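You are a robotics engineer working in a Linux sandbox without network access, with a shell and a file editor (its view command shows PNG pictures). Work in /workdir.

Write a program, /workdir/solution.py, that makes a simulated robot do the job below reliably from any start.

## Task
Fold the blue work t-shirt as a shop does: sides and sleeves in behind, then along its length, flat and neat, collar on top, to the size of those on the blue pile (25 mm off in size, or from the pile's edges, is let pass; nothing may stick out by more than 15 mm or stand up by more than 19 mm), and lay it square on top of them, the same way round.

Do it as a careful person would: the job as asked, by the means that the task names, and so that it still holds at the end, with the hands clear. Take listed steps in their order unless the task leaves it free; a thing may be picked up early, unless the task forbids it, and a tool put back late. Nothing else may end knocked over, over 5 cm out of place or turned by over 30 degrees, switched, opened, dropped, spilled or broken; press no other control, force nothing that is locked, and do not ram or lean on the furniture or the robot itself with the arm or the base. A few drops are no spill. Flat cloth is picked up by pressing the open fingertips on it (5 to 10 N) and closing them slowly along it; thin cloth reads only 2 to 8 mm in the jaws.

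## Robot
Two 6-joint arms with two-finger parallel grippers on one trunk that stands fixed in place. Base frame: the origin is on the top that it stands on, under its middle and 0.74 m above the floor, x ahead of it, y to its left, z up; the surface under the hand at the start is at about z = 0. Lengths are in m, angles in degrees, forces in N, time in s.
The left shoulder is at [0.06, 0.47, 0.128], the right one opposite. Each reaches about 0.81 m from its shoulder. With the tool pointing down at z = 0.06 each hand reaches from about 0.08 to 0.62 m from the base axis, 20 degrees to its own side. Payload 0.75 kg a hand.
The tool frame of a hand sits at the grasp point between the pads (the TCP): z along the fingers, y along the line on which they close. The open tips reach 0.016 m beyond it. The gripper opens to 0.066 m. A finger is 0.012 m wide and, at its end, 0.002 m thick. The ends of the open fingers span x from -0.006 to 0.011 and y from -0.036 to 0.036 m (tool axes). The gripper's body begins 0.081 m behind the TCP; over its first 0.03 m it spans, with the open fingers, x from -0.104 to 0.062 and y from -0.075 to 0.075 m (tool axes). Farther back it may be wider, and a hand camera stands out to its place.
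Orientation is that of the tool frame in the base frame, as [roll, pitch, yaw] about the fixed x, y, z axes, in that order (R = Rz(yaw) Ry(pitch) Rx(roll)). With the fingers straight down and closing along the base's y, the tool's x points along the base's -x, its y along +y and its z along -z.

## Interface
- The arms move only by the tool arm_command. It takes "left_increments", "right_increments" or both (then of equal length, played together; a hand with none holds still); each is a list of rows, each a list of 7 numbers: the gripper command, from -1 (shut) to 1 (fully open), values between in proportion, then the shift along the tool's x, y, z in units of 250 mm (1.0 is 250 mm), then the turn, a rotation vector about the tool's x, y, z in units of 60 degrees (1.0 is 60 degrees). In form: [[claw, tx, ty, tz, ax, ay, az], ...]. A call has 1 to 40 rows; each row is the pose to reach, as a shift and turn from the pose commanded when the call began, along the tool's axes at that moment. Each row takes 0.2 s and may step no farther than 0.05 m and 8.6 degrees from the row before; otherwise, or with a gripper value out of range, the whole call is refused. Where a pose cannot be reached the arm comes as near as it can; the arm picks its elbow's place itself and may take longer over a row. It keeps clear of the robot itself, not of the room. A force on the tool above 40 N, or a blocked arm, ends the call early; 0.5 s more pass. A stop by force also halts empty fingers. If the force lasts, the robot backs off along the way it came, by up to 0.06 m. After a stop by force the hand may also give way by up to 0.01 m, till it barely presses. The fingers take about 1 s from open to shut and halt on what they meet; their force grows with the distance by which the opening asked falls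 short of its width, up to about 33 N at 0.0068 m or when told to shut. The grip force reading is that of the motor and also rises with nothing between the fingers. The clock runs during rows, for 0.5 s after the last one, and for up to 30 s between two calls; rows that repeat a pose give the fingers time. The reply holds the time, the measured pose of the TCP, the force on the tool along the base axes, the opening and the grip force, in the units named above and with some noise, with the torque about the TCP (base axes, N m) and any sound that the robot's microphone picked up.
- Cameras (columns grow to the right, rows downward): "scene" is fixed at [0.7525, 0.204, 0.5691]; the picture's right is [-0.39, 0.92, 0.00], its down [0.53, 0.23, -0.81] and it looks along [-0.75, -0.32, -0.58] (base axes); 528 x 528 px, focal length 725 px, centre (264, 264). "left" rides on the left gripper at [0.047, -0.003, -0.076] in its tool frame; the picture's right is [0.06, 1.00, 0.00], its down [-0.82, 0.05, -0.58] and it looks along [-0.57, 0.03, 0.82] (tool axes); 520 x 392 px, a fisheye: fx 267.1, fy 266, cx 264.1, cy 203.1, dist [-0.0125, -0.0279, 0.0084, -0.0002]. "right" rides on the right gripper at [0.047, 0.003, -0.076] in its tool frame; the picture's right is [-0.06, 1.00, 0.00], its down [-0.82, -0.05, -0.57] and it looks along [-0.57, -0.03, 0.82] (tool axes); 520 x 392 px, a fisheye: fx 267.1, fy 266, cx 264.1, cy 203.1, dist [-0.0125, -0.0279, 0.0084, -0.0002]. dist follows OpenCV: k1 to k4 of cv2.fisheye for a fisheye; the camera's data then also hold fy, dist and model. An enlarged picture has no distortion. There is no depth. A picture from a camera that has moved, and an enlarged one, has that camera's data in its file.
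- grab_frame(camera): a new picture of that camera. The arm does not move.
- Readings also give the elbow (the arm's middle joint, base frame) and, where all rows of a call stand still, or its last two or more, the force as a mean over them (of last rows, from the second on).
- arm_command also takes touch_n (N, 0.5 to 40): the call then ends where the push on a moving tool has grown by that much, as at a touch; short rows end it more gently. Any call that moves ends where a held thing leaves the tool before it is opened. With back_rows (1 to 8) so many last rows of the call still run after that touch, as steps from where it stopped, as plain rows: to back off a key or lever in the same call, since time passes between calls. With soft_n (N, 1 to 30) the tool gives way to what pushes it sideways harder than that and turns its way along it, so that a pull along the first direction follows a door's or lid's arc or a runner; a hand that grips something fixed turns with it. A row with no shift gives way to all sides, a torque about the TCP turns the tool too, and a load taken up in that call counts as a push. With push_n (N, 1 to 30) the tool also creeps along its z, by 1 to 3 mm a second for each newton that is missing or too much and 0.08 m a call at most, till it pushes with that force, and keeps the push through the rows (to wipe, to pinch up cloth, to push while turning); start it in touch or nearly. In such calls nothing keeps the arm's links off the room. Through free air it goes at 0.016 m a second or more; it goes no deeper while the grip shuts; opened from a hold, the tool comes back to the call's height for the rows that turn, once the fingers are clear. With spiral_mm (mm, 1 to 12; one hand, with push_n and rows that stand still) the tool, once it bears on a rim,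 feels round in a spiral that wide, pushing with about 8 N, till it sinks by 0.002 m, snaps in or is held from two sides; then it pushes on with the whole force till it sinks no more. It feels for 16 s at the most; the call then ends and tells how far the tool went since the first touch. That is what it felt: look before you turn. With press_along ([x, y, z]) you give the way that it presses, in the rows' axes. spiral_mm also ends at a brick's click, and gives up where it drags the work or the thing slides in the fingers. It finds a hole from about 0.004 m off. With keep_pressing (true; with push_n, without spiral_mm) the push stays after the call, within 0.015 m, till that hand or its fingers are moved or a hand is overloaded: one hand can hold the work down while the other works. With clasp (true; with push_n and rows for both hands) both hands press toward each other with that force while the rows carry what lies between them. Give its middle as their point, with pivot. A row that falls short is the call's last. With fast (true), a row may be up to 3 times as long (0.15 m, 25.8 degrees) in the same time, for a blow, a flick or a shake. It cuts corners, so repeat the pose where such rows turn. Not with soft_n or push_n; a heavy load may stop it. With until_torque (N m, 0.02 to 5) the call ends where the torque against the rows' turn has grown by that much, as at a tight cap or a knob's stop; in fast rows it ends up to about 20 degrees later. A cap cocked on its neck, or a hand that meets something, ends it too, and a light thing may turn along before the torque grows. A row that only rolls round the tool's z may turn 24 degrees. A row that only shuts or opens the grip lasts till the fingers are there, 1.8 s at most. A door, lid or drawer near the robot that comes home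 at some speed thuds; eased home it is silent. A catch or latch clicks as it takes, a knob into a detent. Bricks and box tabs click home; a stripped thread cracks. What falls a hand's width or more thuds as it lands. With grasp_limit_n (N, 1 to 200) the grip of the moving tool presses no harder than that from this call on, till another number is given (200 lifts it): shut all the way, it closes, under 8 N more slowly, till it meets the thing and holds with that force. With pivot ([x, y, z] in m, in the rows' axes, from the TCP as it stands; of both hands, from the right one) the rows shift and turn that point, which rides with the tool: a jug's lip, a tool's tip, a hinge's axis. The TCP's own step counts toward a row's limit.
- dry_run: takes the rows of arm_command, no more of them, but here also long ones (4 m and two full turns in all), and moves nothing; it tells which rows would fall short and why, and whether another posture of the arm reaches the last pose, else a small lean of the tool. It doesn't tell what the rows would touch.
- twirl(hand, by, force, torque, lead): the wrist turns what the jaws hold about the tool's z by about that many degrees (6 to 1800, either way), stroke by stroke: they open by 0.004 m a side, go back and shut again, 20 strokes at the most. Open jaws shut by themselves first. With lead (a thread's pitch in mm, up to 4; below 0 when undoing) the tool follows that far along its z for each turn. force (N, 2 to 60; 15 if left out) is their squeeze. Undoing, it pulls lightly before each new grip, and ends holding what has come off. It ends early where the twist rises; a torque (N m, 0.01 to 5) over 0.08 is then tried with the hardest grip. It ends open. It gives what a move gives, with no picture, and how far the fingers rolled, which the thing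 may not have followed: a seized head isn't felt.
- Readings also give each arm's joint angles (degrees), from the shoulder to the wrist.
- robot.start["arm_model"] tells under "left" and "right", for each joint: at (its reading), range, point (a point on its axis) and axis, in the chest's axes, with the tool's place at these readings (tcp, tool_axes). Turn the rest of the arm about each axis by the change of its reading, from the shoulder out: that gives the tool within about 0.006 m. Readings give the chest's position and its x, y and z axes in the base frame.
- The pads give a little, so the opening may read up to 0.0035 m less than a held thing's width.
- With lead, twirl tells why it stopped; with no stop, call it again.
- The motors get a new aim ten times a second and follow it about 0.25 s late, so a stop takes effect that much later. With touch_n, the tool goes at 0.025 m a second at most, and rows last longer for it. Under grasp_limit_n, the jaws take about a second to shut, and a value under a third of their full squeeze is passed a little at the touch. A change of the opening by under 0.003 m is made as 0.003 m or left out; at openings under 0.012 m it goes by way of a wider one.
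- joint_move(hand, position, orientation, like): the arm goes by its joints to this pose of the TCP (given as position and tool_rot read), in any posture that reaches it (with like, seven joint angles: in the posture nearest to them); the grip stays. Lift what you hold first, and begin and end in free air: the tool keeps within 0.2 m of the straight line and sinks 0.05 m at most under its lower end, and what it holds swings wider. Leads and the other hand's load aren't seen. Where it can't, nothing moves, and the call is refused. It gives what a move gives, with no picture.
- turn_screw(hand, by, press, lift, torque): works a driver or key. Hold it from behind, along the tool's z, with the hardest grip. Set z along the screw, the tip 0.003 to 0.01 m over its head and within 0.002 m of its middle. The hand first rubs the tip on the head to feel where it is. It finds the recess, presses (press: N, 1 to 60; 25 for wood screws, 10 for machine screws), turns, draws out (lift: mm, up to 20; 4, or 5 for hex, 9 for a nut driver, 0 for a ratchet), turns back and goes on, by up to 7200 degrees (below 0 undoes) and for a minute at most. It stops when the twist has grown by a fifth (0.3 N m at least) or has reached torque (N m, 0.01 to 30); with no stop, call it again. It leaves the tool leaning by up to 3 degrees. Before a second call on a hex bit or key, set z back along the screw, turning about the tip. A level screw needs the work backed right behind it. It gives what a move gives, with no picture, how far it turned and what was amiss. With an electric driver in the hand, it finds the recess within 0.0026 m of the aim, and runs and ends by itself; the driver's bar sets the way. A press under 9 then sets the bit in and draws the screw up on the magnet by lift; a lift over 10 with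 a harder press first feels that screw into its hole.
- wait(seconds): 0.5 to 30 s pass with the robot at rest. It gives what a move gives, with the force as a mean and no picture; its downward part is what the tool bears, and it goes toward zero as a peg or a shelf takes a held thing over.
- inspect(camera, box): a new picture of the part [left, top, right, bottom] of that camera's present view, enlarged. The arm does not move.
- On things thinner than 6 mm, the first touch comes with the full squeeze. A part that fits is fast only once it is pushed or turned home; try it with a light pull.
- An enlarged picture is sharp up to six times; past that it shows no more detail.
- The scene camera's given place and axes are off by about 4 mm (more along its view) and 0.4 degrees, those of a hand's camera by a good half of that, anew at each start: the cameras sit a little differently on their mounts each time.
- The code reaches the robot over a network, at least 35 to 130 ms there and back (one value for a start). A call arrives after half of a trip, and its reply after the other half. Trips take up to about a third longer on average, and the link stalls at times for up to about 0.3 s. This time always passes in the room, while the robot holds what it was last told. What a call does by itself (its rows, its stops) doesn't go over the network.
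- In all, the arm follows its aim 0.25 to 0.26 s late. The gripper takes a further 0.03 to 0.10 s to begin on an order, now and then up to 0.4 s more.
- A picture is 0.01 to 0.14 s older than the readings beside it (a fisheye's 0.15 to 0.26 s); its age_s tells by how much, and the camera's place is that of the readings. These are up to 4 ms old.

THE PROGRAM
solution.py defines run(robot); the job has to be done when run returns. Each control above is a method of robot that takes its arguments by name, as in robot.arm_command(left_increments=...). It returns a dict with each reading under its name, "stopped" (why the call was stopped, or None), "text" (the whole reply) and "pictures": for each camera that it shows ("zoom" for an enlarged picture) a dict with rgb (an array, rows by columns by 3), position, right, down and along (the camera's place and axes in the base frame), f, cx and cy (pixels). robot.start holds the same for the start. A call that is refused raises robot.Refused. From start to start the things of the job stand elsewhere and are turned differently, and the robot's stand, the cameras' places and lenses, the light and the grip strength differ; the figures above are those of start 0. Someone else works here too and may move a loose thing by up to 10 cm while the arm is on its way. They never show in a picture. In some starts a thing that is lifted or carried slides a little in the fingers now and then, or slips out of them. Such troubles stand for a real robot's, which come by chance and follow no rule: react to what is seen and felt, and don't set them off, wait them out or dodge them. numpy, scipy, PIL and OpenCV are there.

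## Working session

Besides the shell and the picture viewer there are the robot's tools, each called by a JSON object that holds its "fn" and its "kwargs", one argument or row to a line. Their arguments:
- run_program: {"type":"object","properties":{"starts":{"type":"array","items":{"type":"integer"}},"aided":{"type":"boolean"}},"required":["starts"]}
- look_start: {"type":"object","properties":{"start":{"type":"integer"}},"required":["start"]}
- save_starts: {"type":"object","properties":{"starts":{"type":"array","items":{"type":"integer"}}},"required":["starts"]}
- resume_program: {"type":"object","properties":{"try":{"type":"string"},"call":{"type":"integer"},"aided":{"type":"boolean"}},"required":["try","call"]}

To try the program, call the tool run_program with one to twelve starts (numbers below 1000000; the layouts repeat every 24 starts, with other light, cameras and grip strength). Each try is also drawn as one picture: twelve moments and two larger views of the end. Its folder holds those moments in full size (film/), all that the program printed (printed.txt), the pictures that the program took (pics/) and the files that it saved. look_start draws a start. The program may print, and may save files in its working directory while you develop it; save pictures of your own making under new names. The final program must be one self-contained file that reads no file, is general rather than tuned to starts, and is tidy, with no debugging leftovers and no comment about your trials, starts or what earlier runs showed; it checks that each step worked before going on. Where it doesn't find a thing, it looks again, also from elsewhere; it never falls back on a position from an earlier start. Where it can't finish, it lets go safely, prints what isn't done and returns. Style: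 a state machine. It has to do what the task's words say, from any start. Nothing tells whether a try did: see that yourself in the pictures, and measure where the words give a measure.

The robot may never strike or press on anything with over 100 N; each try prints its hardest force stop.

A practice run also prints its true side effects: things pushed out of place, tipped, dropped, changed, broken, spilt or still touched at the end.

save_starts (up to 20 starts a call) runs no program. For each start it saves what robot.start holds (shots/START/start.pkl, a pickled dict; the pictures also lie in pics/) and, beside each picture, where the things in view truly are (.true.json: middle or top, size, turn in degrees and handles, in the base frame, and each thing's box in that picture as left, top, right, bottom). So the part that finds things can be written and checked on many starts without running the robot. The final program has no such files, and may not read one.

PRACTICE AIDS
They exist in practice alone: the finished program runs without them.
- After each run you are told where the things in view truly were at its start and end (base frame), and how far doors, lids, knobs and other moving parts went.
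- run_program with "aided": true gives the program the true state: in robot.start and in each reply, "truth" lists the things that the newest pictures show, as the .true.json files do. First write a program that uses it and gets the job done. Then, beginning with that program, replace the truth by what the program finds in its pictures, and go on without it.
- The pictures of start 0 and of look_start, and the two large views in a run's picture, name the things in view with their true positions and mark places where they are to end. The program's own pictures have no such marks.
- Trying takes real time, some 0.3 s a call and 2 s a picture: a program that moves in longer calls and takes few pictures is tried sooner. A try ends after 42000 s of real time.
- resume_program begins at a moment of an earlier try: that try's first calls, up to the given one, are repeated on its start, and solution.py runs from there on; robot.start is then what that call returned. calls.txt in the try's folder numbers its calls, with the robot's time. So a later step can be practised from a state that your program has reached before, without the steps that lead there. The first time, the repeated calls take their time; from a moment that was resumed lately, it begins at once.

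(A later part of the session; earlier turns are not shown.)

```bash
cd /workdir && cat dev/motion.py
```

```text
from find import *


# ------------------------------------------------------------------ motion

def claw_for(opening):
    return float(np.clip(opening / 0.033 - 1, -1, 1))


class Push:
    """One push on a long side that takes a flat box toward a goal: the place on it and where the box ends."""

    GYRATION, BALANCE, LONGEST = 0.03, -0.011, 0.3

    def __init__(self, box, goal, keep_from, share):
        self.box = box
        error = box.own(goal.centre)
        self.inward = inward = np.array([0.0, 1.0 if error[1] > 0 else -1.0])
        tangent = np.array([-inward[1], 0.0])
        slant = np.clip(wrap(heading(error) - heading(inward)), -25, 25)
        way = direction(heading(inward) + slant)
        length = np.clip(error @ way, 0.025, self.LONGEST * share)
        depth, room = box.width / 2, (box.length / 2 - 0.055) * min(1, 2 * share)
        offsets = np.linspace(-room, room, 41)
        contacts = offsets[:, None] * tangent - (depth + 0.008) * inward + [self.BALANCE, 0]
        arms = -(offsets + depth * np.tan(np.radians(slant))) * np.cos(np.radians(slant))
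        turns = np.degrees(arms * length / self.GYRATION)
        turns[turns * slant > 0] *= np.interp(abs(slant), (12, 20), (1, 1.6))  # it turns readily into a slanted push
        cramped = np.linalg.norm(box.centre + contacts @ box.axes().T - keep_from, axis=1) < 0.23
        best = (np.abs(turns - wrap(goal.heading - box.heading)) + 100 * cramped).argmin()
        self.slip = np.array([length * np.clip(0.5 * way[0] - 0.06, -0.14, 0.1), 0])
        self.contact = contacts[best] - self.slip / 2
        self.end = box.moved(box.point(*(way * length)), box.heading + turns[best])

    def path(self, clear=0.0, sag=0.0):
        """Places and headings of the finger tips from just outside the box on; they slip along it as they go."""
        return [(at(box.point(*(self.contact + beside)), z), box.heading + heading(self.inward))
                for box, beside, z in ((self.box, -clear * self.inward, 0.011), (self.box, 0, 0.012),
                                       (self.end, self.slip + 0.01 * self.inward, 0.012 + sag))]


class Hands:
    """Moves the hands through true poses, and takes their pictures."""

    STEP, TURN = 0.048, 8.4
    PARKED = np.array([0.32, 0.42, 0.3])

    def __init__(self, robot):
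        self.robot, self.reading = robot, robot.start
        self.arm = {hand: Arm(hand, robot.start) for hand in HANDS}
        self.aim = {hand: self._read(hand) for hand in HANDS}
        for hand, (place, axes) in self.aim.items():
            if np.abs(axes - tool(0)).max() < 0.025:  # a hand that is told to point down sags a little
                self.aim[hand] = place, tool(0)
        self.claw = {hand: claw_for(self.opening(hand)) for hand in HANDS}

    def _read(self, hand):
        turn = Rotation.from_euler("xyz", self.reading[hand + "_tool_rot"], degrees=True)
        return np.array(self.reading[hand + "_position"]), turn.as_matrix()

    def pose(self, hand):
        arm = self.arm[hand]
        return arm.corrected(arm.joints(self.reading), *self._read(hand))

    def tip(self, hand):
        place, axes = self.pose(hand)
        return place + tip_offset(axes)

    def yaw(self, hand):
        return heading(self.pose(hand)[1][:, 1]) - 90

    def lag(self, hand):
        """How far the tool rests from its command."""
        return self._read(hand)[0] - self.aim[hand][0]

    def opening(self, hand):
        return self.reading[hand + "_gripper_width"]

    def look(self, hand):
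        reply = self.robot.grab_frame(camera=hand)
        return View(self.arm[hand], reply["pictures"][hand], self.reading)

    def move(self, *stops, step=STEP, rest=0, openings=None):
        """Each stop maps hands to (place of the tips, axes). Returns why it ended early, or None."""
        for hand, opening in (openings or {}).items():
            self.claw[hand] = claw_for(opening)
        hands = [hand for hand in HANDS if any(hand in stop for stop in stops)]
        here, rows = {hand: self.aim[hand] for hand in hands}, []
        for stop in stops:
            there = dict(here)
            for hand, (tip, axes) in stop.items():
                there[hand] = self.arm[hand].motor_pose(tip - tip_offset(axes), axes)
            for row in self._between(here, there, step):
                row = {hand: self.arm[hand].within_reach(*row[hand]) for hand in hands}
                rows += self._straight(here, row, step)
                here = row
        return self._play(rows + [here] * rest)

    def grip(self, openings):
        for hand, opening in openings.items():
            self.claw[hand] = claw_for(opening)
        return self._play([{hand: self.aim[hand] for hand in openings}])

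    def holds(self, hand):
        return self.claw[hand] < -0.95 and self.opening(hand) > 0.0012

    def free(self):
        return [hand for hand in HANDS if not self.holds(hand)]

    def parked(self, hand):
        return self.PARKED * [1, -self.arm[hand].sign, 1], tool(0)

    def park(self, *hands):
        self.move({hand: self.parked(hand) for hand in hands})

    def make_way(self, hand, places):
        """Parks the other hand if it is free and near any of the places."""
        other = LEFT if hand == RIGHT else RIGHT
        apart = min(self.arm[hand].sign * (self.tip(other)[1] - place[1]) for place in places)
        if apart < 0.3 and not self.holds(other):
            self.park(other)

    def rise(self, *hands, by=0.12):
        self.move({hand: self.arm[hand].reaching(self.tip(hand) + [0, 0, by], self.yaw(hand)) for hand in hands})

    def let_go(self):
        """Lowers what the hands hold, opens them and lifts them clear."""
        holding = [hand for hand in HANDS if self.holds(hand)]
        if holding:
            self.move({hand: self.arm[hand].reaching(np.minimum(self.tip(hand), [0.45, 1, 0.11]), self.yaw(hand))
                       for hand in holding}, step=0.03)
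            self.grip(dict.fromkeys(holding, OPEN))
        self.rise(*HANDS)

    def hover(self, spots, floor, opening, come_in=0.11):
        """Brings the tips over their spots, each (xy, axes); returns how far they rest from there."""
        self.move(*({hand: self.arm[hand].leaning_out(at(xy, floor + height), axes)
                     for hand, (xy, axes) in spots.items()} for height in (come_in, 0.07)),
                  {hand: (at(xy, floor + 0.025), axes) for hand, (xy, axes) in spots.items()},
                  openings=dict.fromkeys(spots, opening))
        return {hand: self.tip(hand) - at(xy, floor + 0.025) for hand, (xy, _) in spots.items()}

    def give(self, hand, xy, force):
        """How far below a surface the tips must be sent to press on it with a force."""
        return force * max(self.arm[hand].radius(xy) ** 2 / 350, 0.0003) - 0.002

    def pinch(self, grips, floor=0.0, opening=0.045, force=8, firm=0):
        """Presses the open tips on the cloth and shuts them; returns the poses that just bring them there."""
        off = self.hover(grips, floor, opening)
        note(self, "hover")
        asked = dict.fromkeys(grips, force)
        for _ in range(4):
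            self.move({hand: (at(xy, floor - self.give(hand, xy, asked[hand])) - off[hand], axes)
                       for hand, (xy, axes) in grips.items()}, step=0.02)
            missing = {hand: max(firm - self.reading[hand + "_wrist_force"][2], 0) for hand in grips}
            if not firm or max(missing.values()) < 1.5:
                break
            asked = {hand: asked[hand] + min(missing[hand], 12) for hand in grips}
        self.grip(dict.fromkeys(grips, 0))
        return {hand: (at(xy, self.tip(hand)[2]) - off[hand], axes) for hand, (xy, axes) in grips.items()}

    def release(self, *hands):
        self.grip(dict.fromkeys(hands, 0.046))
        self.rise(*hands, by=0.15)

    def take_ridge(self, pressed):
        """Lets the ridge of lifted cloth stand, with the layers that have risen into it, and takes all of it."""
        def over(height):
            return {hand: self.arm[hand].leaning_out(tip + [0, 0, height], axes) for hand, (tip, axes) in pressed.items()}

        self.move(over(0.085), over(0.028), step=0.015)
        self.grip(dict.fromkeys(pressed, 0.06))
        note(self, "ridge")
        self.move(over(0.004), step=0.012)
        self.grip(dict.fromkeys(pressed, 0))
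        note(self, "regrip")

    def carry(self, *stops, **how):
        stopped = self.move(*stops, **how)
        if stopped:
            raise Failed(f"a hand did not get where it was sent ({stopped})")
        if not all(self.holds(hand) for hand in stops[0]):
            raise Failed("the shirt slipped from a hand")

    def slide(self, hand, start, end):
        """Presses on cloth and slides it over the table."""
        axes = self.arm[hand].reaching(at(max(start, end, key=self.arm[hand].radius), 0), spare=26)[1]
        off = self.hover({hand: (start, axes)}, 0.006, 0.04)[hand]
        self.move(*({hand: (at(xy, 0.006 - self.give(hand, xy, 5)) - off, axes)} for xy in (start, end)), step=0.02)
        self.move({hand: (at(end, 0.07), axes)})
        self.rise(hand, by=0.18)

    def push(self, box, goal, clear, escort=lambda box: {}):
        """Pushes a box low on its side with open finger tips; `escort` moves the other hand along with it."""
        for share in (1.0, 0.8, 0.6, 0.4, 0.25):
            push = Push(box, goal, self.arm[LEFT].shoulder[:2], share)
            near_wall = push.inward[1] < 0 and push.path(clear)[0][0][1] > self.arm[LEFT].shoulder[1] - 0.05
            sag = 0.007 if push.inward[1] > 0 else np.interp(push.end.centre[1], (0.0, 0.15), (-0.002, 0.003))
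            ways = {hand: [self.arm[hand].reaching(tip, yaw, yaw, 0 if near_wall else 22)
                           for tip, yaw in push.path(clear, sag)] for hand in self.free()}
            room = {hand: min(self.arm[hand].room(tip + [0, 0, up] - tip_offset(axes), axes)
                              for tip, axes in way for up in (0, 0.04)) for hand, way in ways.items()}
            hand = max(room, key=room.get)
            if room[hand] > 12 and (share < 0.5 or abs(push.end.heading - goal.heading) < 4):
                break
        way = ways[hand]
        self.make_way(hand, [tip for tip, _ in way])
        off = self.hover({hand: (way[0][0][:2], way[0][1])}, way[0][0][2], OPEN, 0.14)[hand]
        note(self, "hover")
        stopped = self.move(*({hand: (tip - off, axes), **escort(where)}
                              for (tip, axes), where in zip(way, (box, box, push.end))), step=0.018, rest=1)
        tip, axes = self.tip(hand), self.pose(hand)[1]
        back = tip[:2] - clear * direction(push.path()[-1][1])
        self.move(*({hand: self.arm[hand].leaning_out(at(back, z), axes)} for z in (0.02, 0.09, 0.16)))
        return box.moved(box.centre + (tip - way[1][0])[:2], box.heading) if stopped else push.end

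    def pat(self, stops, floor, force=9):
        """Presses the tips down at one set of spots, each (xy, axes), after another."""
        off = self.hover(stops[0], floor + 0.02, 0.024)
        self.move(*({hand: (at(xy, floor + (0.04 if lifted else -self.give(hand, xy, force))) - off[hand], axes)
                     for hand, (xy, axes) in spots.items()} for spots in stops for lifted in (1, 0, 0, 1)))

    def _between(self, here, there, step):
        """Rows along straight lines; a wide swing of a joint goes by way of its middle."""
        joints = {hand: (self.arm[hand].inverse(*here[hand]), self.arm[hand].inverse(*there[hand])) for hand in here}
        if any(np.abs(a - b).max() > 130 or np.trace(here[hand][1].T @ there[hand][1]) < -0.3
               for hand, (a, b) in joints.items()):
            half = {hand: ((here[hand][0] + there[hand][0]) / 2, self.arm[hand].forward((a + b) / 2)[1])
                    for hand, (a, b) in joints.items()}
            return self._straight(here, half, step) + self._straight(half, there, step)
        return self._straight(here, there, step)

    def _straight(self, here, there, step):
        shift = {hand: there[hand][0] - here[hand][0] for hand in here}
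        turn = {hand: Rotation.from_matrix(here[hand][1].T @ there[hand][1]).as_rotvec() for hand in here}
        count = int(max(max(norm(shift[hand]) / step, np.degrees(norm(turn[hand])) / self.TURN) for hand in here)) + 1
        return [{hand: (here[hand][0] + shift[hand] * part,
                        here[hand][1] @ Rotation.from_rotvec(turn[hand] * part).as_matrix()) for hand in here}
                for part in np.arange(1, count + 1) / count]

    def _play(self, rows):
        """Sends rows; after one that falls short it goes on from where the hands are."""
        detours = 0
        while rows:
            self._send(rows[:40])
            hands = list(rows[0])
            short = "out of reach" in self.reading["text"] and any(norm(self.lag(hand)) > 0.025 for hand in hands)
            if not short and not self.reading["stopped"]:
                rows = rows[40:]
                continue
            here = {hand: self._read(hand) for hand in hands}
            self.aim.update(here)
            done = np.argmin([sum(norm(row[hand][0] - here[hand][0]) for hand in hands) for row in rows])
            rows, detours = rows[done + 2:], detours + 1
            if self.reading["stopped"] or not rows or detours > 4:
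                return self.reading["stopped"] or "out of reach"
            rows = self._straight(here, rows[0], self.STEP) + rows[1:]
        return None

    def _send(self, rows):
        increments = {}
        for hand in rows[0]:
            place, axes = self.aim[hand]
            increments[hand + "_increments"] = [
                [self.claw[hand], *(axes.T @ (row[hand][0] - place) / 0.25).tolist(),
                 *(Rotation.from_matrix(axes.T @ row[hand][1]).as_rotvec(degrees=True) / 60).tolist()]
                for row in rows]
        self.reading = self.robot.arm_command(**increments)
        self.aim.update(rows[-1])
```

```bash
cd /workdir && cat dev/find.py
```

```text
from core import *


# ----------------------------------------------------------------- finding

class Failed(Exception):
    """A step did not work."""


class Outline:
    """A closed outline, counter-clockwise and with evenly spaced points."""

    SPACING = 0.002

    def __init__(self, grid, mask):
        self.grid, self.mask = grid, mask
        contour = max(cv2.findContours(mask.astype(np.uint8), cv2.RETR_EXTERNAL, cv2.CHAIN_APPROX_NONE)[0], key=len)
        points = gaussian_filter1d(grid.to_world(contour[:, 0]), 1.5, axis=0, mode="wrap")
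        if cv2.contourArea(points.astype(np.float32), True) < 0:
            points = points[::-1]
        run = np.r_[0, np.cumsum(np.linalg.norm(np.diff(points, axis=0), axis=1))]
        self.points = np.column_stack([np.interp(np.arange(0, run[-1], self.SPACING), run, part) for part in points.T])
        self.cells = grid.xy[mask]

    def turning(self, reach):
        """By how many degrees the outline turns at each point; corners are above zero, notches below."""
        steps = int(reach / self.SPACING)
        before = self.points - np.roll(self.points, steps, 0)
        return wrap(heading(np.roll(before, -steps, 0).T) - heading(before.T))

    def corners(self, least, reach=0.024):
        turning = self.turning(reach)
        peaks = turning == maximum_filter1d(turning, int(reach / self.SPACING) * 2 + 1, mode="wrap")
        return np.flatnonzero(peaks & (turning > least))

    def cloth_round(self, point, radius):
        return self.cells[np.linalg.norm(self.cells - point, axis=1) < radius]

    def inward(self, point, radius=0.04):
        return unit(self.cloth_round(point, radius).mean(0) - point)

    def bay(self):
        """The index of the deepest point of the largest hollow, and those of the ends of its mouth."""
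        pixels = np.rint(self.points * 1e4).astype(np.int32)
        hull = np.sort(cv2.convexHull(pixels, returnPoints=False).ravel())
        best = 0, 0, 0, 0
        for first, last in zip(hull, np.r_[hull[1:], hull[0] + len(pixels)]):
            span = np.arange(first, last + 1) % len(pixels)
            inward = direction(heading(self.points[span[-1]] - self.points[first]) + 90)
            depth = (self.points[span] - self.points[first]) @ inward
            best = max(best, (depth.max(), span[depth.argmax()], first, span[-1]))
        return best[1:]


def patches(mask, least_cells):
    """The connected parts of a mask without their holes, the largest first."""
    contours = cv2.findContours(mask.astype(np.uint8), cv2.RETR_EXTERNAL, cv2.CHAIN_APPROX_NONE)[0]
    return [cv2.drawContours(np.zeros(mask.shape, np.uint8), [contour], -1, 1, -1) > 0
            for contour in sorted(contours, key=cv2.contourArea, reverse=True)
            if cv2.contourArea(contour) >= least_cells]


class Box:
    """A rectangle on the table; its heading runs along its length, from the collar to the fold."""

    def __init__(self, centre, heading, length, width):
        self.centre, self.heading, self.length, self.width = np.array(centre, float), heading, length, width

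    def axes(self):
        return rot_z(self.heading)[:2, :2]

    def point(self, along, left):
        return self.centre + self.axes() @ [along, left]

    def own(self, xy):
        return (xy - self.centre) @ self.axes()

    def gap(self, xy):
        """How far points lie outside; below zero they are inside."""
        return (np.abs(self.own(xy)) - [self.length / 2, self.width / 2]).max(-1)

    def corners(self):
        return np.array([self.point(i * self.length / 2, j * self.width / 2) for i in (-1, 1) for j in (-1, 1)])

    def moved(self, centre, heading):
        return Box(centre, heading, self.length, self.width)


def reach_of_cloth(chart, mask, starts, way, span):
    """How far the cloth goes from each start in one direction; nan where its edge is not seen."""
    steps = np.arange(0, span, 0.001)
    rays = starts[:, None] + steps[:, None] * way
    first = chart.grid.sample(mask, rays).argmin(1)
    beyond = starts + (steps[first] + 0.004)[:, None] * way
    return np.where((first > 0) & chart.grid.sample(chart.seen, beyond), steps[first] - 0.0005, np.nan)


def edge_offsets(chart, mask, box, side, slack=0.035):
    """Along one side of a box, given as its outward normal: the places, and the cloth's edge from the centre."""
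    normal, tangent = np.array(side), np.array([-side[1], side[0]])
    half = np.array([box.length, box.width]) / 2
    places = np.linspace(-0.75, 0.92 if side[1] else 0.75, 41 + 20 * abs(side[1])) * abs(half @ tangent)
    places = np.sort(places * (tangent[0] or 1))
    depth = abs(half @ normal) - slack
    starts = box.centre + (places[:, None] * tangent + depth * normal) @ box.axes().T
    offsets = depth + reach_of_cloth(chart, mask, starts, box.axes() @ normal, 2 * slack)
    return places[~np.isnan(offsets)], offsets[~np.isnan(offsets)]


FOLD, COLLAR, LEFT_SIDE, RIGHT_SIDE = (1, 0), (-1, 0), (0, 1), (0, -1)


def fit_box(chart, mask, box, resize):
    """Settles a box on the edges of a folded shirt that are in view; None if they are too few."""
    for slack in (0.04, 0.025, 0.02):
        edges = {side: edge_offsets(chart, mask, box, side, slack) for side in (FOLD, LEFT_SIDE, RIGHT_SIDE)}
        edges = {side: edge for side, edge in edges.items() if len(edge[0]) >= (14 if resize or side == FOLD else 4)}
        if FOLD not in edges or len(edges) < (3 if resize else 2):
            return None
        slopes = [np.median((offsets[len(places) // 2:][:len(places) // 2] - offsets[:len(places) // 2])
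                            / (places[len(places) // 2:][:len(places) // 2] - places[:len(places) // 2]))
                  for places, offsets in edges.values()]
        slope = np.average(slopes, weights=[np.ptp(places) ** 2 for places, _ in edges.values()])
        far = {side: np.median(offsets - slope * places) for side, (places, offsets) in edges.items()}
        length, width = box.length, box.width
        if resize:
            collar = edge_offsets(chart, mask, box, COLLAR, 0.05)[1]
            if len(collar) < 14:
                return None
            length, width = far[FOLD] + np.percentile(collar, 92), far[LEFT_SIDE] + far[RIGHT_SIDE]
        left = np.mean([side[1] * (far[side] - width / 2) for side in far if side != FOLD])
        box = Box(box.point(far[FOLD] - length / 2, left), box.heading - np.degrees(slope), length, width)
    return box


def filled(mask):
    return np.any([np.zeros_like(mask)] + patches(mask, 500), axis=0)


def discover_pile(chart):
    """The pile is the broadest patch of cloth; of its two ends the collar's is the uneven one."""
    mask = filled(chart.cloth())
    depth = cv2.distanceTransform(mask.astype(np.uint8), cv2.DIST_L2, 5)
    if depth.max() * chart.grid.cell < 0.1:
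        return None
    spine = patches(depth > 0.8 * depth.max(), 1)[0]
    corners = cv2.boxPoints(cv2.minAreaRect(chart.grid.xy[spine].astype(np.float32)))
    across, along = sorted((corners[1] - corners[0], corners[2] - corners[1]), key=norm)
    rim = 1.6 * depth.max() * chart.grid.cell
    box = Box(corners.mean(0), heading(along), norm(along) + rim, norm(across) + rim)
    ends = [edge_offsets(chart, mask, box, side, 0.05) for side in (FOLD, COLLAR)]
    if min(len(places) for places, _ in ends) < 14:
        return None
    uneven = [np.std(offsets - np.polyval(np.polyfit(places, offsets, 1), places)) for places, offsets in ends]
    return fit_box(chart, mask, box.moved(box.centre, wrap(box.heading + 180 * (uneven[0] > uneven[1]))), True)


def track_box(chart, box, cover=None, shift=0.12, turn=24):
    """Finds a known folded shirt again near where it is expected, by the half with the fold."""
    mask = filled(chart.cloth())
    worth = np.where(mask, 1.0, np.where(chart.seen, -1.0, 0.0))
    if cover is not None:
        worth[cover.gap(chart.grid.xy) < 0.008] = 0
    ring = [(1, j) for j in np.linspace(-0.85, 0.85, 13)] + [(i, j) for i in np.linspace(0.2, 0.9, 5) for j in (-1, 1)]
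    half = np.array([box.length, box.width]) / 2
    steps = np.arange(-shift, shift + 0.001, 0.008)
    shifts = np.stack(np.meshgrid(steps, steps), -1).reshape(-1, 1, 2)
    best = -np.inf, None
    for change in np.arange(-turn, turn + 1, 3):
        trial = box.moved(box.centre, box.heading + change)
        inner, outer = (chart.grid.sample(worth, box.centre + shifts + (ring * (half + rim)) @ trial.axes().T).mean(1)
                        for rim in (-0.014, 0.014))
        score = 2 * inner - outer - 0.5 * np.linalg.norm(shifts[:, 0], axis=1) - 0.001 * abs(change)
        if score.max() > best[0]:
            best = score.max(), trial.moved(box.centre + shifts[score.argmax(), 0], trial.heading)
    return fit_box(chart, mask, best[1], False) if best[0] > 1.5 else None


def right_end_of_table(chart):
    """Going right from the middle, the y at which the light table top ends."""
    x, y = chart.grid.xy[:, 0, 0], chart.grid.xy[0, :, 1]
    ended = (chart.dark | ~chart.seen)[(x > 0.25) & (x < 0.55)].mean(0) > 0.6
    return y[ended & (y < -0.3)].max(initial=y[0])


def largest_cloth(chart, beside=None):
    """The outline of the largest patch of cloth, leaving out what lies within a box."""
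    mask = chart.cloth() if beside is None else chart.cloth() & (beside.gap(chart.grid.xy) > 0.014)
    found = patches(grow(shrink(mask, 3), 3), 5000)
    return Outline(chart.grid, found[0]) if found else None


def ends_of_heap(heap):
    """The shoulder and the hem corner of one side of a shirt that was dropped in a curved heap.

    The shoulder is the tip of the narrow end. From there round the inside of the curve, the hem
    corner is the first corner of the broad end.
    """
    deepest, *mouth = heap.bay()
    narrow = min(mouth, key=lambda end: len(heap.cloth_round(heap.points[end], 0.16)))
    way = 1 if narrow == mouth[0] else -1
    count, corners = len(heap.points), heap.corners(50)
    if not len(corners):
        return None
    shoulder = min(corners, key=lambda corner: norm(heap.points[corner] - heap.points[narrow]))
    hem = min(corners, key=lambda corner: way * (corner - deepest) % count)
    return (heap.points[shoulder], heap.points[hem]) if shoulder != hem else None


def nearest_corner(outline, point, within):
    corners = outline.points[outline.corners(45)]
    distances = np.linalg.norm(corners - point, axis=1)
    return corners[distances.argmin()] if (distances < within).any() else None


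class FlatShirt:
    """A shirt that lies face up across the table, hem to the left, with its far half spread."""

    def __init__(self, outline):
        self.outline, points = outline, outline.points
        self.corner = int((points @ direction(45)).argmax())
        hem = self.walk(self.corner, 0.02, 0.2)
        self.down = direction(heading(hem[-1] - hem[0]) - 90)
        self.hem_bow = np.ptp(hem @ self.down)
        side = np.roll(np.arange(len(points)), -self.corner - 1)[::-1]
        from_hem = (points[self.corner] - points) @ self.down
        far_half = np.abs((points - points[self.corner]) @ direction(heading(self.down) + 90)) < 0.3
        peaks = side[((from_hem == maximum_filter1d(from_hem, 31, mode="wrap")) & (outline.turning(0.02) > 20)
                      & (from_hem > from_hem[far_half].max() - 0.025))[side]]
        self.neck = int(peaks[0]) if len(peaks) else None

    def walk(self, start, first, last):
        """The outline's points between two distances from one of them, counter-clockwise."""
        steps = np.arange(round(first / Outline.SPACING), round(last / Outline.SPACING) + 1)
        return self.outline.points[(start + steps) % len(self.outline.points)]

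    def is_spread(self):
        return (self.neck is not None and self.hem_bow < 0.025 and abs(heading(self.down) - 90) < 30
                and 0.88 < norm(np.subtract(*self.outline.points[[self.neck, self.corner]])) / NECK_TO_CORNER < 1.06)

    def fold_line(self, width):
        """Where the far side's fold meets the shoulder and the hem."""
        shoulder = self.walk(self.neck, 0, 1.1 * (width / 2 - NECK_WIDTH / 2))[-1]
        return shoulder, self.walk(self.corner, 0, HEM_WIDTH / 2 - width / 2)[-1]


def find_strip(chart, pile):
    """A shirt with its sides folded in and its hem on the pile, as a box that starts at the collar."""
    outline = largest_cloth(chart)
    if outline is None:
        return None
    top = outline.points[:, 1].min()
    levels = np.arange(top + 0.07, pile.corners()[:, 1].min() - 0.025, 0.005)
    middle = np.column_stack([np.full(len(levels), np.median(outline.cells[:, 0])), levels])
    far, near = (reach_of_cloth(chart, outline.mask, middle, [way, 0], 0.25) for way in (1, -1))
    seen = ~np.isnan(far + near)
    if seen.sum() < 35:
        return None
    line = np.polyfit(levels[seen], (middle[:, 0] + (far - near) / 2)[seen], 1)
    down, origin = unit([line[0], 1]), np.array([np.polyval(line, top), top])
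    along = (outline.points - origin) @ down
    return Box(origin + down * (along.min() + pile.length / 2), heading(down), pile.length,
               float(np.median((far + near)[seen][-15:]) * down[1]))
```

```bash
cd /workdir && cat dev/devtail.py dev/build.py dev/ed.py dev/variants.py dev/early.py dev/hem.py dev/res.py dev/sc.py dev/fz.py dev/prof.py dev/first.py; cut -c1-220 runs/036_start672/log.txt | tail -70; ls runs/036_start672 runs/036_start672/*/ | head -120
```

```text
import sys; sys.path.insert(0,'/workdir/dev')
from rec import *
def zoom(r,p,size):
    c=r.start['pictures']['scene']; d=np.subtract(p,c['position']); k=c['f']/(d@c['along']); u,v=c['cx']+k*(d@c['right']),c['cy']+k*(d@c['down']); s=min(k*size,263)
    u,v=np.clip([u,v],s,527-s)
    try: r.inspect(camera='scene',box=[int(u-s),int(v-s),int(u+s),int(v+s)])
    except Exception as e: log('zoom',e)
_flat=Job.find_flat
def find_flat(job,points):
    r=job.hands.robot
    if 'shirt' not in r.truth: return _flat(job,points)
    o=largest_cloth(Chart(job.scout.scan(points,.29),ON_TABLE)); job.flat=f=FlatShirt(o); r.scene(); N=r.truth['shirt']['neck']; P=o.points
    k=np.flatnonzero((P[:,0]>N[0]+.02)&(P[:,0]<N[0]+.095)); best=int(k[P[k,1].argmin()])
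    log('   neck found',f.neck is not None and P[f.neck],'truth',P[best],f.is_spread())
    if not f.is_spread(): _flat(job,points)
Job.find_flat=find_flat
def note(job,tag,*a):
    hands=getattr(job,'hands',job); r=hands.robot; real='fake' not in os.getcwd()
    if tag=='hover':
        if real:
            old=r.tag; r.tag='hover'
            for h in HANDS:
                if hands.tip(h)[2]<.1: hands.look(h)
            r.tag=old
        return
    r.tag=tag.replace('_','')
    if tag in('lifted','regrip','hang3','down','mid') and real:
        for h in HANDS: hands.look(h)
        zoom(r,(.32,-.09,.05) if tag in('lifted','regrip') else (.36,.13,.05) if tag!='hang3' else (.15,.13,.2),.17 if tag in('lifted','regrip') else .26)
    if tag in('laid','patted') and real: zoom(r,(.36,.13,.06),.25)
    if tag in('ridge','regrip'): return
    log('##',tag,*[{k:np.round(v,3).tolist() for k,v in x.items()} if isinstance(x,dict) else np.round(x,3) for x in a])
    if tag in('up','rested','hang2','turn','hang3','down','laid','patted','end','fold_sides','take_fold','spread','pick_up','push') and real:
        r.scene()
        if tag in('push','laid','end','spread','take_fold','patted'): log('   slabs',*[(r.truth[k]['centre'],r.truth[k]['yaw']) for k in('top','low') if k in r.truth])
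    if tag=='patted' and real:
        r.tag='sweep'; c=job.pile.centre
        for h,spots in((RIGHT,((-.1,-.09),(.03,-.1),(.15,-.09),(.13,0))),(LEFT,((-.1,.09),(.03,.1),(.15,.09),(0,0)))):
            hands.make_way(h,[c])
            for d in spots:
                hands.move({h:job.arm[h].reaching(at(c+d,.23),0,spare=8)},rest=1,openings={h:OPEN}); hands.look(h)
        r.tag='patted'
    pickle.dump(({k:v for k,v in vars(job).items() if k in('shoulder','corner','heap','flat') and type(v).__name__=='ndarray'},{k:vars(v) for k,v in vars(job).items() if type(v).__name__=='Box'},job.hands.aim,job.hands.claw,{h:(a.offsets,a.mount) for h,a in job.arm.items()},job.scout.y_range),open(f's{r.n:03d}_{tag}.pk','wb'))
def run(robot):
    robot=Rec(robot); job=Job(robot); robot.hands=job.hands; exec(open('/workdir/dev/variants.py').read(),dict(globals(),job=job,n=START())); job.run()
"""python dev/build.py [dev] -> solution.py"""
import re,sys
dev=len(sys.argv)>1
parts=[open(f'/workdir/dev/{n}.py').read() for n in('core','find','motion','job')]
s=parts[0]+''.join('\n\n'+re.sub(r'^from \w+ import \*\n+','',p) for p in parts[1:])
if dev: s+='\n\n'+open('/workdir/dev/devtail.py').read()
else: s=re.sub(r'^ *note\(self.*\n','',s,flags=re.M)
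open('/workdir/solution.py','w').write(s); print(len(s.split('\n')),'lines')
def sub(path,a,b):
    s=open(path).read(); assert s.count(a)==1,(path,a,s.count(a)); open(path,'w').write(s.replace(a,b))
def between(path,a,b,new):
    s=open(path).read(); assert s.count(a)==1,(path,a,s.count(a)); i=s.index(a); j=s.index(b,i) if b else len(s); open(path,'w').write(s[:i]+new+s[j:])
C='/workdir/dev/core.py'; F='/workdir/dev/find.py'; M='/workdir/dev/motion.py'; J='/workdir/dev/job.py'
K='INSET TWIST TAUT'.split()
L=[(i,t,u) for i in(.05,.06) for t in(4,10,16) for u in(.002,.007)]
V=dict(zip(range(664,676),L))
for k,v in zip(K,V.get(n,L[int(os.environ.get('VAR',n%12))])): setattr(job,k,v)
log('variant',*[getattr(job,k) for k in K])
import sys,re; sys.path.insert(0,'/workdir/dev')
from data import *
for key in sys.argv[1:]:
  for run in runs(key):
    try: H=pickle.load(open(run+'/hist.pkl','rb')); arms=arms_of(run)
    except Exception: continue
    L=open(run+'/log.txt').read()
    def own(tag):
        m=re.search(r'truth %s own (.*) N '%tag,L); return np.array(eval(m[1])) if m else np.full((4,3),np.nan)
    def tip(r,h):
        a=arms[h]; p,A=a.corrected(a.joints(r),np.array(r[h+'_position']),Rotation.from_euler('xyz',r[h+'_tool_rot'],degrees=True).as_matrix()); return p+tip_offset(A)
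    P=[r for n,t,r in H if t=='pickup' and r['left_gripper_width']<.015]; S=[r for n,t,r in H if t=='spread' and r['left_gripper_width']<.015]
    if not P or not S: continue
    o=own('pickup'); o2=own('rested'); o3=own('spread'); o4=own('up')
    print(key,name(run),'slide' if 'slide_heap' in L else '     ','L',*['%.1f'%(r['left_gripper_width']*1e3) for r in P[-2:]],'R',*['%.1f'%(r['right_gripper_width']*1e3) for r in P[-2:]],'tip-H1',np.round((tip(P[0],LEFT)-o[1])[:2]*1e3),'rest H0-H1 %.2f'%norm(o2[0]-o2[1]),'| 2nd',*['%.1f'%(r['left_gripper_width']*1e3) for r in S],np.round((tip(S[0],LEFT)-o3[1])*1e3),'up %.0f'%(1e3*norm(tip(S[-1],LEFT)-o4[1])))
import sys,re; sys.path.insert(0,'/workdir/dev')
from data import *
for key in sys.argv[1:]:
  for run in runs(key):
    try: H=pickle.load(open(run+'/hist.pkl','rb')); arms=arms_of(run)
    except Exception: continue
    L=open(run+'/log.txt').read()
    def own(tag):
        m=re.search(r'truth %s own (.*) N (.*) open'%tag,L); return np.array(eval(m[1])+[eval(m[2])]) if m else np.full((5,3),np.nan)
    def tip(r,h):
        a=arms[h]; p,A=a.corrected(a.joints(r),np.array(r[h+'_position']),Rotation.from_euler('xyz',r[h+'_tool_rot'],degrees=True).as_matrix()); return p+tip_offset(A)
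    S=[r for n,t,r in H if t=='spread' and r['left_gripper_width']<.015]; G=[r for n,t,r in H if t=='side']
    if not S or not G: continue
    u=own('up'); f=own('foldsides'); h=own('hang2'); mm=lambda v:np.round(v*1e3).astype(int)
    print(key,name(run),'tip',mm(tip(S[-1],LEFT)),'H1-tip',mm(u[1]-tip(S[-1],LEFT)),'H0',mm(u[0]),'N',mm(u[4]),'sl',mm(u[3]),'-> H0',mm(f[0])[:2],'| hang2 H0-tip',mm(h[0]-tip(G[-1],LEFT)),'H1z',mm(h[1]-tip(G[-1],LEFT))[2])
"""python dev/res.py runs : key numbers"""
import sys,re; sys.path.insert(0,'/workdir/dev')
from data import *
def truth_at(run,tag):
    T={}
    for p in pics(run,tag,('scene',)+HANDS):
        for t in p.get('truth') or []: T['shirt' if 'neck' in t else ('top' if t['centre'][2]>.02 else 'low') if 'folded' in t['name'] else t['name']]=t
    return T
def result(run,tags='patted,sweep'):
    V,T=views(run,tags)
    if not V or 'top' not in T: return ''
    B=Box(T['top']['centre'][:2],T['top']['yaw']-90,.372,.286); s=T['shirt']
    o=largest_cloth(Chart(V,.05)); P=B.own(o.cells); out=''
    for a in(-.11,-.05,.03,.13):
        k=abs(P[:,0]-a)<.004; out+=' %d|%d'%(P[k,1].min()*1e3,P[k,1].max()*1e3) if k.any() else ' -'
    f=lambda p:'(%d,%d)'%tuple(B.own(np.array(p[:2]))*1e3)
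    return f"sides{out} len {P[:,0].min()*1e3:.0f}|{P[:,0].max()*1e3:.0f} N{f(s['neck'])} own {''.join(map(f,s['own_corners']))} quad {''.join(map(f,s['corners']))} top {s['top_z']}"
if __name__=='__main__':
  for run in runs(sys.argv[1]):
    L=open(run+'/log.txt').read(); print('==',name(run),*re.findall('variant (.*)',L),open(run+'/printed.txt').read().strip()[:80])
    w=[''.join(f'{h}{float(x)*1e3:.1f}' for h,x in re.findall(r'([LR])\[.*?\] F\[.*?\] w([\d.]+)',l) if float(x)<.012) for l in re.findall(r'\] (?:strip|lifted|ridge|regrip|layonpile|hang3) (.*)',L)]
    print('   pinch',*[x for x in w if x],'| strip',*re.findall(r"## strip .*?'width': ([\d.]+)",L),'| laid top',*re.findall(r'truth laid .* top ([\d.]+)',L))
    m=re.search(r'truth takefold own (.*) N (.*) open .* corners (.*)',L)
    if m: print('   strip own',*['(%d,%d)'%(p[0]*1e3,p[1]*1e3) for p in eval(m[1])+[eval(m[2])]],'quad',*['(%d,%d)'%(p[0]*1e3,p[1]*1e3) for p in eval(m[3])])
    print('  ',result(run))
"""python dev/sc.py runs tags cols w [cam]: raw pictures sheet"""
import sys; sys.path.insert(0,'/workdir/dev')
from data import *
a=sys.argv[1:]; ims=[];L=[]
for run in runs(a[0]):
    for tag in a[1].split(','):
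        for p in pics(run,tag,tuple(a[4].split(',')) if len(a)>4 else ('scene',)):
            ims.append(p['rgb']); L.append(f"{name(run)} {tag} {p['n']}")
sheet(ims,'/workdir/viz/s.png',int(a[2]),int(a[3]),L)
"""python dev/fz.py runs tags cols w x0 x1 y0 y1 z : fused hand-camera orthos"""
import sys; sys.path.insert(0,'/workdir/dev')
from data import *
a=sys.argv[1:]; r=[float(x) for x in a[4:]]; w=int(a[3]); res=(r[3]-r[2])/w; ims=[];L=[]
for run in runs(a[0]):
    for tag in a[1].split(','):
        V,T=views(run,tag)
        if V: ims.append(cam.grid(np.clip(fuse(V,Grid(r[:2],r[2:4],res),r[4])*1.25,0,255).astype(np.uint8),r[:2],r[2:4],res,list(T.values()))); L.append(name(run)+' '+tag)
sheet(ims,'/workdir/viz/s.png',int(a[2]),w,L)
"""python dev/prof.py runs : half widths about the neck line, strip vs final (right|left)"""
import sys,re; sys.path.insert(0,'/workdir/dev')
from res import *
def cuts(P,S,c=0): 
    out=[]
    for a in S:
        k=abs(P[:,0]-a)<.004; out.append((c-P[k,1].min(),P[k,1].max()-c) if k.any() else (np.nan,np.nan))
    return np.array(out)*1e3
for run in runs(sys.argv[1]):
    V,T=views(run,'turn'); L=open(run+'/log.txt').read()
    if not V: continue
    s=truth_at(run,'foldandlay')['shirt'] if 0 else T['shirt']; o=largest_cloth(Chart(V,.006)); N=np.array(s['neck'][:2]); P=np.c_[o.cells[:,1]-N[1],N[0]-o.cells[:,0]]
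    a=cuts(P,(.04,.08,.13,.2,.6)); oc=np.array(s['own_corners']); hs=(oc[0,0]-oc[1,0])*1e3
    line=f"{name(run)} {' '.join(re.findall('variant (.*)',L)):36s} strip "+' '.join('%3d|%3d'%tuple(x) for x in a)+' w '+' '.join('%3d'%x for x in a.sum(1))
    V,T=views(run,'patted,sweep')
    if V and 'top' in T:
        B=Box(T['top']['centre'][:2],T['top']['yaw']-90,.372,.286); s=T['shirt']; N=B.own(np.array(s['neck'][:2])); P=B.own(largest_cloth(Chart(V,.045)).cells)-N
        b=cuts(P,(.04,.08,.13,.2,.31)); oc=B.own(np.array(s['own_corners'])[:,:2])
        line+=' final '+' '.join('%3.0f'%x for x in b.sum(1))+' d '+' '.join('%3.0f|%3.0f'%tuple(x) for x in (b-a)[:2])+' hem %+d top %d'%(((oc[1,1]-oc[0,1])*1e3-hs)/2,s['top_z']*1e3)
    print(line)
"""first pinch of hang 3: duration, force, widths"""
import sys,re; sys.path.insert(0,'/workdir/dev')
from data import *
for key in sys.argv[1:]:
  for run in runs(key):
    try: H=pickle.load(open(run+'/hist.pkl','rb'))
    except Exception: continue
    for (n0,t0,a),(n1,t1,b) in zip(H,H[1:]):
        if t1=='strip' and a['left_gripper_width']>.03 and b['left_gripper_width']<.012:
            print(key,name(run),'dt %.1f'%(b['time_s']-a['time_s']),*['| %s w%.1f F%s->%s z %.1f->%.1f g%.0f'%(h[0],b[h+'_gripper_width']*1e3,np.round(a[h+'_wrist_force']).astype(int),np.round(b[h+'_wrist_force']).astype(int),a[h+'_position'][2]*1e3,b[h+'_position'][2]*1e3,b[h+'_gripper_force']) for h in HANDS])
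            break
variant 0.06 10 0.002
## survey
[1 t=2.2 real=1] survey L[0.275 0.384 0.35 ] F[ 0  0 -3] w0.0660 R[ 0.274 -0.381  0.346] F[ 1  1 -3] w0.0660 
[4 t=4.7 real=4] survey L[0.381 0.223 0.288] F[-8  7 -7] w0.0660 R[ 0.382 -0.222  0.288] F[-8 -6 -6] w0.0660 
[7 t=7.9 real=7] survey L[0.247 0.2   0.339] F[ 5 -6  4] w0.0660 R[ 0.245 -0.199  0.335] F[5 6 4] w0.0660 
[10 t=10.0 real=10] survey L[0.26  0.221 0.198] F[ 4 -6  3] w0.0660 R[ 0.261 -0.223  0.197] F[4 5 2] w0.0660 
[13 t=13.1 real=13] survey L[0.42  0.177 0.216] F[-10   8  -6] w0.0660 R[ 0.417 -0.179  0.216] F[-8 -7 -4] w0.0660 
[16 t=15.1 real=15] survey L[0.319 0.228 0.414] F[ 0 -1 -6] w0.0660 R[ 0.318 -0.225  0.415] F[5 4 4] w0.0660 
[19 t=17.4 real=17] survey L[0.439 0.396 0.282] F[-2  1  0] w0.0660 R[ 0.439 -0.396  0.28 ] F[-6 -2 -3] w0.0660 
[22 t=20.1 real=20] survey L[0.48  0.399 0.19 ] F[0 1 3] w0.0660 R[ 0.48  -0.399  0.191] F[0 1 3] w0.0660 
[25 t=23.6 real=23] survey L[0.32  0.398 0.415] F[ 0  0 -4] w0.0660 R[ 0.322 -0.397  0.416] F[ 2  1 -2] w0.0660 
[28 t=28.7 real=27] survey L[0.459 0.4   0.256] F[-8  2 -4] w0.0660 R[ 0.461 -0.4    0.257] F[-9 -1 -5] w0.0660 
## pile {'centre': [0.387, 0.421], 'heading': -0.949, 'length': 0.354, 'width': 0.277} -0.618
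## pick_up
   truth pickup own [[0.582, 0.14, 0.012], [0.514, -0.009, 0.002], [0.292, -0.217, 0.008], [0.379, 0.031, 0.035]] N [0.323, -0.238, 0.002] open 0.23 top 0.081 corners [[0.582, 0.14, 0.012], [0.382, 0.127, 0.001], [0.257,
[32 t=49.2 real=122] pickup L[0.442 0.    0.047] F[ 1 -1  3] w0.0460 R[ 0.451 -0.285  0.051] F[0 1 3] w0.0460 
[35 t=50.6 real=148] pickup L[ 0.444 -0.001  0.021] F[ 1 -3 12] w0.0460 R[ 0.454 -0.286  0.018] F[1 1 6] w0.0460 
[36 t=56.2 real=274] pickup L[0.449 0.003 0.021] F[0 1 9] w0.0034 R[ 0.456 -0.288  0.018] F[ 0 -1  9] w0.0052 
[37 t=61.0 real=398] pickup L[0.353 0.427 0.077] F[ 1 -3  4] w0.0031 R[ 0.347 -0.046  0.293] F[-7 -7 -9] w0.0039 
[38 t=62.2 real=433] pickup L[0.353 0.431 0.076] F[ 2 -1  5] w0.0400 
[39 t=63.4 real=459] pickup L[0.353 0.466 0.154] F[ 1 -1 -4] w0.0400 
## rested
   truth rested own [[0.467, 0.226, 0.002], [0.314, 0.375, 0.041], [0.331, -0.111, 0.137], [0.257, 0.191, 0.054]] N [0.352, -0.078, 0.153] open 0.19 top 0.303 corners [[0.467, 0.226, 0.002], [0.312, 0.385, 0.046], [0.298
## fetch_pile
[41 t=65.3 real=498] fetchpile L[0.468 0.421 0.31 ] F[-8  2 -5] w0.0660 
[43 t=67.5 real=534] fetchpile L[0.412 0.422 0.304] F[10 -1  6] w0.0660 
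## push [0.386 0.423] -2.569 [0.375 0.123] 0
   truth push own [[0.467, 0.226, 0.002], [0.314, 0.375, 0.041], [0.332, -0.11, 0.136], [0.257, 0.191, 0.054]] N [0.353, -0.078, 0.153] open 0.19 top 0.303 corners [[0.467, 0.226, 0.002], [0.312, 0.385, 0.046], [0.294, -
   slabs ([0.388, 0.42, 0.029], 89.0) ([0.372, 0.419, 0.009], 86.0)
[46 t=70.5 real=583] push L[0.389 0.594 0.055] F[1 0 3] w0.0660 
[48 t=75.8 real=686] push L[0.354 0.263 0.03 ] F[-6  7  1] w0.0660 R[ 0.354 -0.342  0.292] F[7 4 2] w0.0039 
[49 t=77.5 real=712] push L[0.354 0.288 0.169] F[ 0  0 -5] w0.0660 
## plan [0.375 0.123] 0.327
[50 t=79.7 real=750] plan L[0.404 0.176 0.307] F[-10   9  -9] w0.0660 
[52 t=81.8 real=788] plan L[0.404 0.176 0.308] F[0 2 0] w0.0660 
[54 t=86.4 real=874] plan L[0.343 0.115 0.304] F[-1  3 -4] w0.0660 
## spread
   truth spread own [[0.47, -0.048, 0.002], [0.304, 0.07, 0.041], [0.302, -0.397, 0.149], [0.254, -0.09, 0.055]] N [0.325, -0.371, 0.16] open 0.19 top 0.309 corners [[0.47, -0.048, 0.002], [0.301, 0.081, 0.044], [0.268, 
   slabs ([0.377, 0.117, 0.029], 91.0) ([0.363, 0.123, 0.009], 90.0)
[57 t=90.2 real=958] spread L[0.349 0.106 0.089] F[ 0 -1  4] w0.0499 
[59 t=91.3 real=982] spread L[0.348 0.107 0.054] F[ 0 -2  8] w0.0499 
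[60 t=92.8 real=1008] spread L[0.348 0.107 0.052] F[0 1 5] w0.0000 
[61 t=94.2 real=1034] spread L[0.343 0.103 0.052] F[-1 -2  5] w0.0458 
[62 t=95.6 real=1058] spread L[0.342 0.106 0.193] F[ 1 -1 -4] w0.0460 
[63 t=96.8 real=1079] spread L[0.346 0.089 0.087] F[2 0 2] w0.0499 
[65 t=98.0 real=1097] spread L[0.349 0.084 0.053] F[ 0 -1  6] w0.0499 
[66 t=99.4 real=1120] spread L[0.348 0.084 0.051] F[-2  3  6] w0.0000 
[67 t=100.8 real=1144] spread L[0.339 0.078 0.052] F[ 0 -3  8] w0.0455 
[68 t=102.4 real=1169] spread L[0.341 0.078 0.19 ] F[-1  1 -5] w0.0458 
[69 t=103.6 real=1188] spread L[0.345 0.065 0.088] F[ 0 -1  4] w0.0499 
[71 t=104.9 real=1211] spread L[0.348 0.064 0.056] F[-1  2 14] w0.0499 
[72 t=106.5 real=1237] spread L[0.338 0.055 0.056] F[-4 -1 10] w0.0000 
[73 t=108.0 real=1269] spread L[0.358 0.069 0.056] F[ 2  0 14] w0.0460 
[74 t=109.4 real=1301] spread L[0.357 0.068 0.203] F[-5  8 -6] w0.0465 
[75 t=111.2 real=1338] spread R[ 0.355 -0.342  0.133] F[0 0 3] w0.0039 
[76 t=112.8 real=1365] spread R[ 0.355 -0.342  0.132] F[2 1 3] w0.0658 
[77 t=114.2 real=1389] spread L[0.361 0.065 0.316] F[-1  1 -6] w0.0465 R[ 0.357 -0.344  0.246] F[ 1  0 -4] w0.0658 
[78 t=116.4 real=1407] spread L[0.332 0.422 0.317] F[5 0 3] w0.0465 R[ 0.323 -0.416  0.315] F[ 2  0 -2] w0.0658 
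[79 t=119.0 real=1409] spread L[ 0.249 -0.015  0.415] F[-4 10 -9] w0.0465 
runs/036_start672:
calls.txt
film
film.png
hist.pkl
log.txt
p001_survey_left.pkl
p002_survey_right.pkl
p003_survey_left.pkl
p004_survey_right.pkl
p005_survey_left.pkl
p006_survey_right.pkl
p007_survey_left.pkl
p008_survey_right.pkl
p009_survey_left.pkl
p010_survey_right.pkl
p011_survey_left.pkl
p012_survey_right.pkl
p013_survey_left.pkl
p014_survey_right.pkl
p015_survey_left.pkl
p016_survey_right.pkl
p017_survey_left.pkl
p018_survey_right.pkl
p019_survey_left.pkl
p020_survey_right.pkl
p021_pickup_scene.pkl
p022_hover_left.pkl
p023_hover_right.pkl
p024_rested_scene.pkl
p025_fetchpile_left.pkl
p026_fetchpile_left.pkl
p027_push_scene.pkl
p028_hover_left.pkl
p029_plan_left.pkl
p030_plan_left.pkl
p031_plan_left.pkl
p032_spread_scene.pkl
p033_hover_left.pkl
p034_hover_left.pkl
p035_hover_left.pkl
pics
printed.txt
s000_survey.pk
s030_pile.pk
s031_pick_up.pk
s040_fetch_pile.pk
s040_rested.pk
s045_push.pk
s049_plan.pk
s056_spread.pk
solution.py

runs/036_start672/film/:
00_0s.png
01_13s.png
02_20s.png
03_44s.png
04_56s.png
05_63s.png
06_68s.png
07_82s.png
08_93s.png
09_104s.png
10_109s.png
11_119s.png

runs/036_start672/pics/:
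000_left.json
000_left.png
000_right.json
000_right.png
000_scene.json
000_scene.png
002_left.json
002_left.png
003_right.json
003_right.png
005_left.json
005_left.png
006_right.json
006_right.png
009_left.json
009_left.png
010_right.json
010_right.png
012_left.json
012_left.png
013_right.json
013_right.png
016_left.json
016_left.png
017_right.json
017_right.png
019_left.json
019_left.png
020_right.json
020_right.png
022_left.json
022_left.png
023_right.json
023_right.png
026_left.json
026_left.png
027_right.json
027_right.png
029_left.json
029_left.png
030_right.json
030_right.png
033_left.json
033_left.png
034_right.json
034_right.png
035_scene.json
035_scene.png
038_left.json
038_left.png
039_right.json
039_right.png
```

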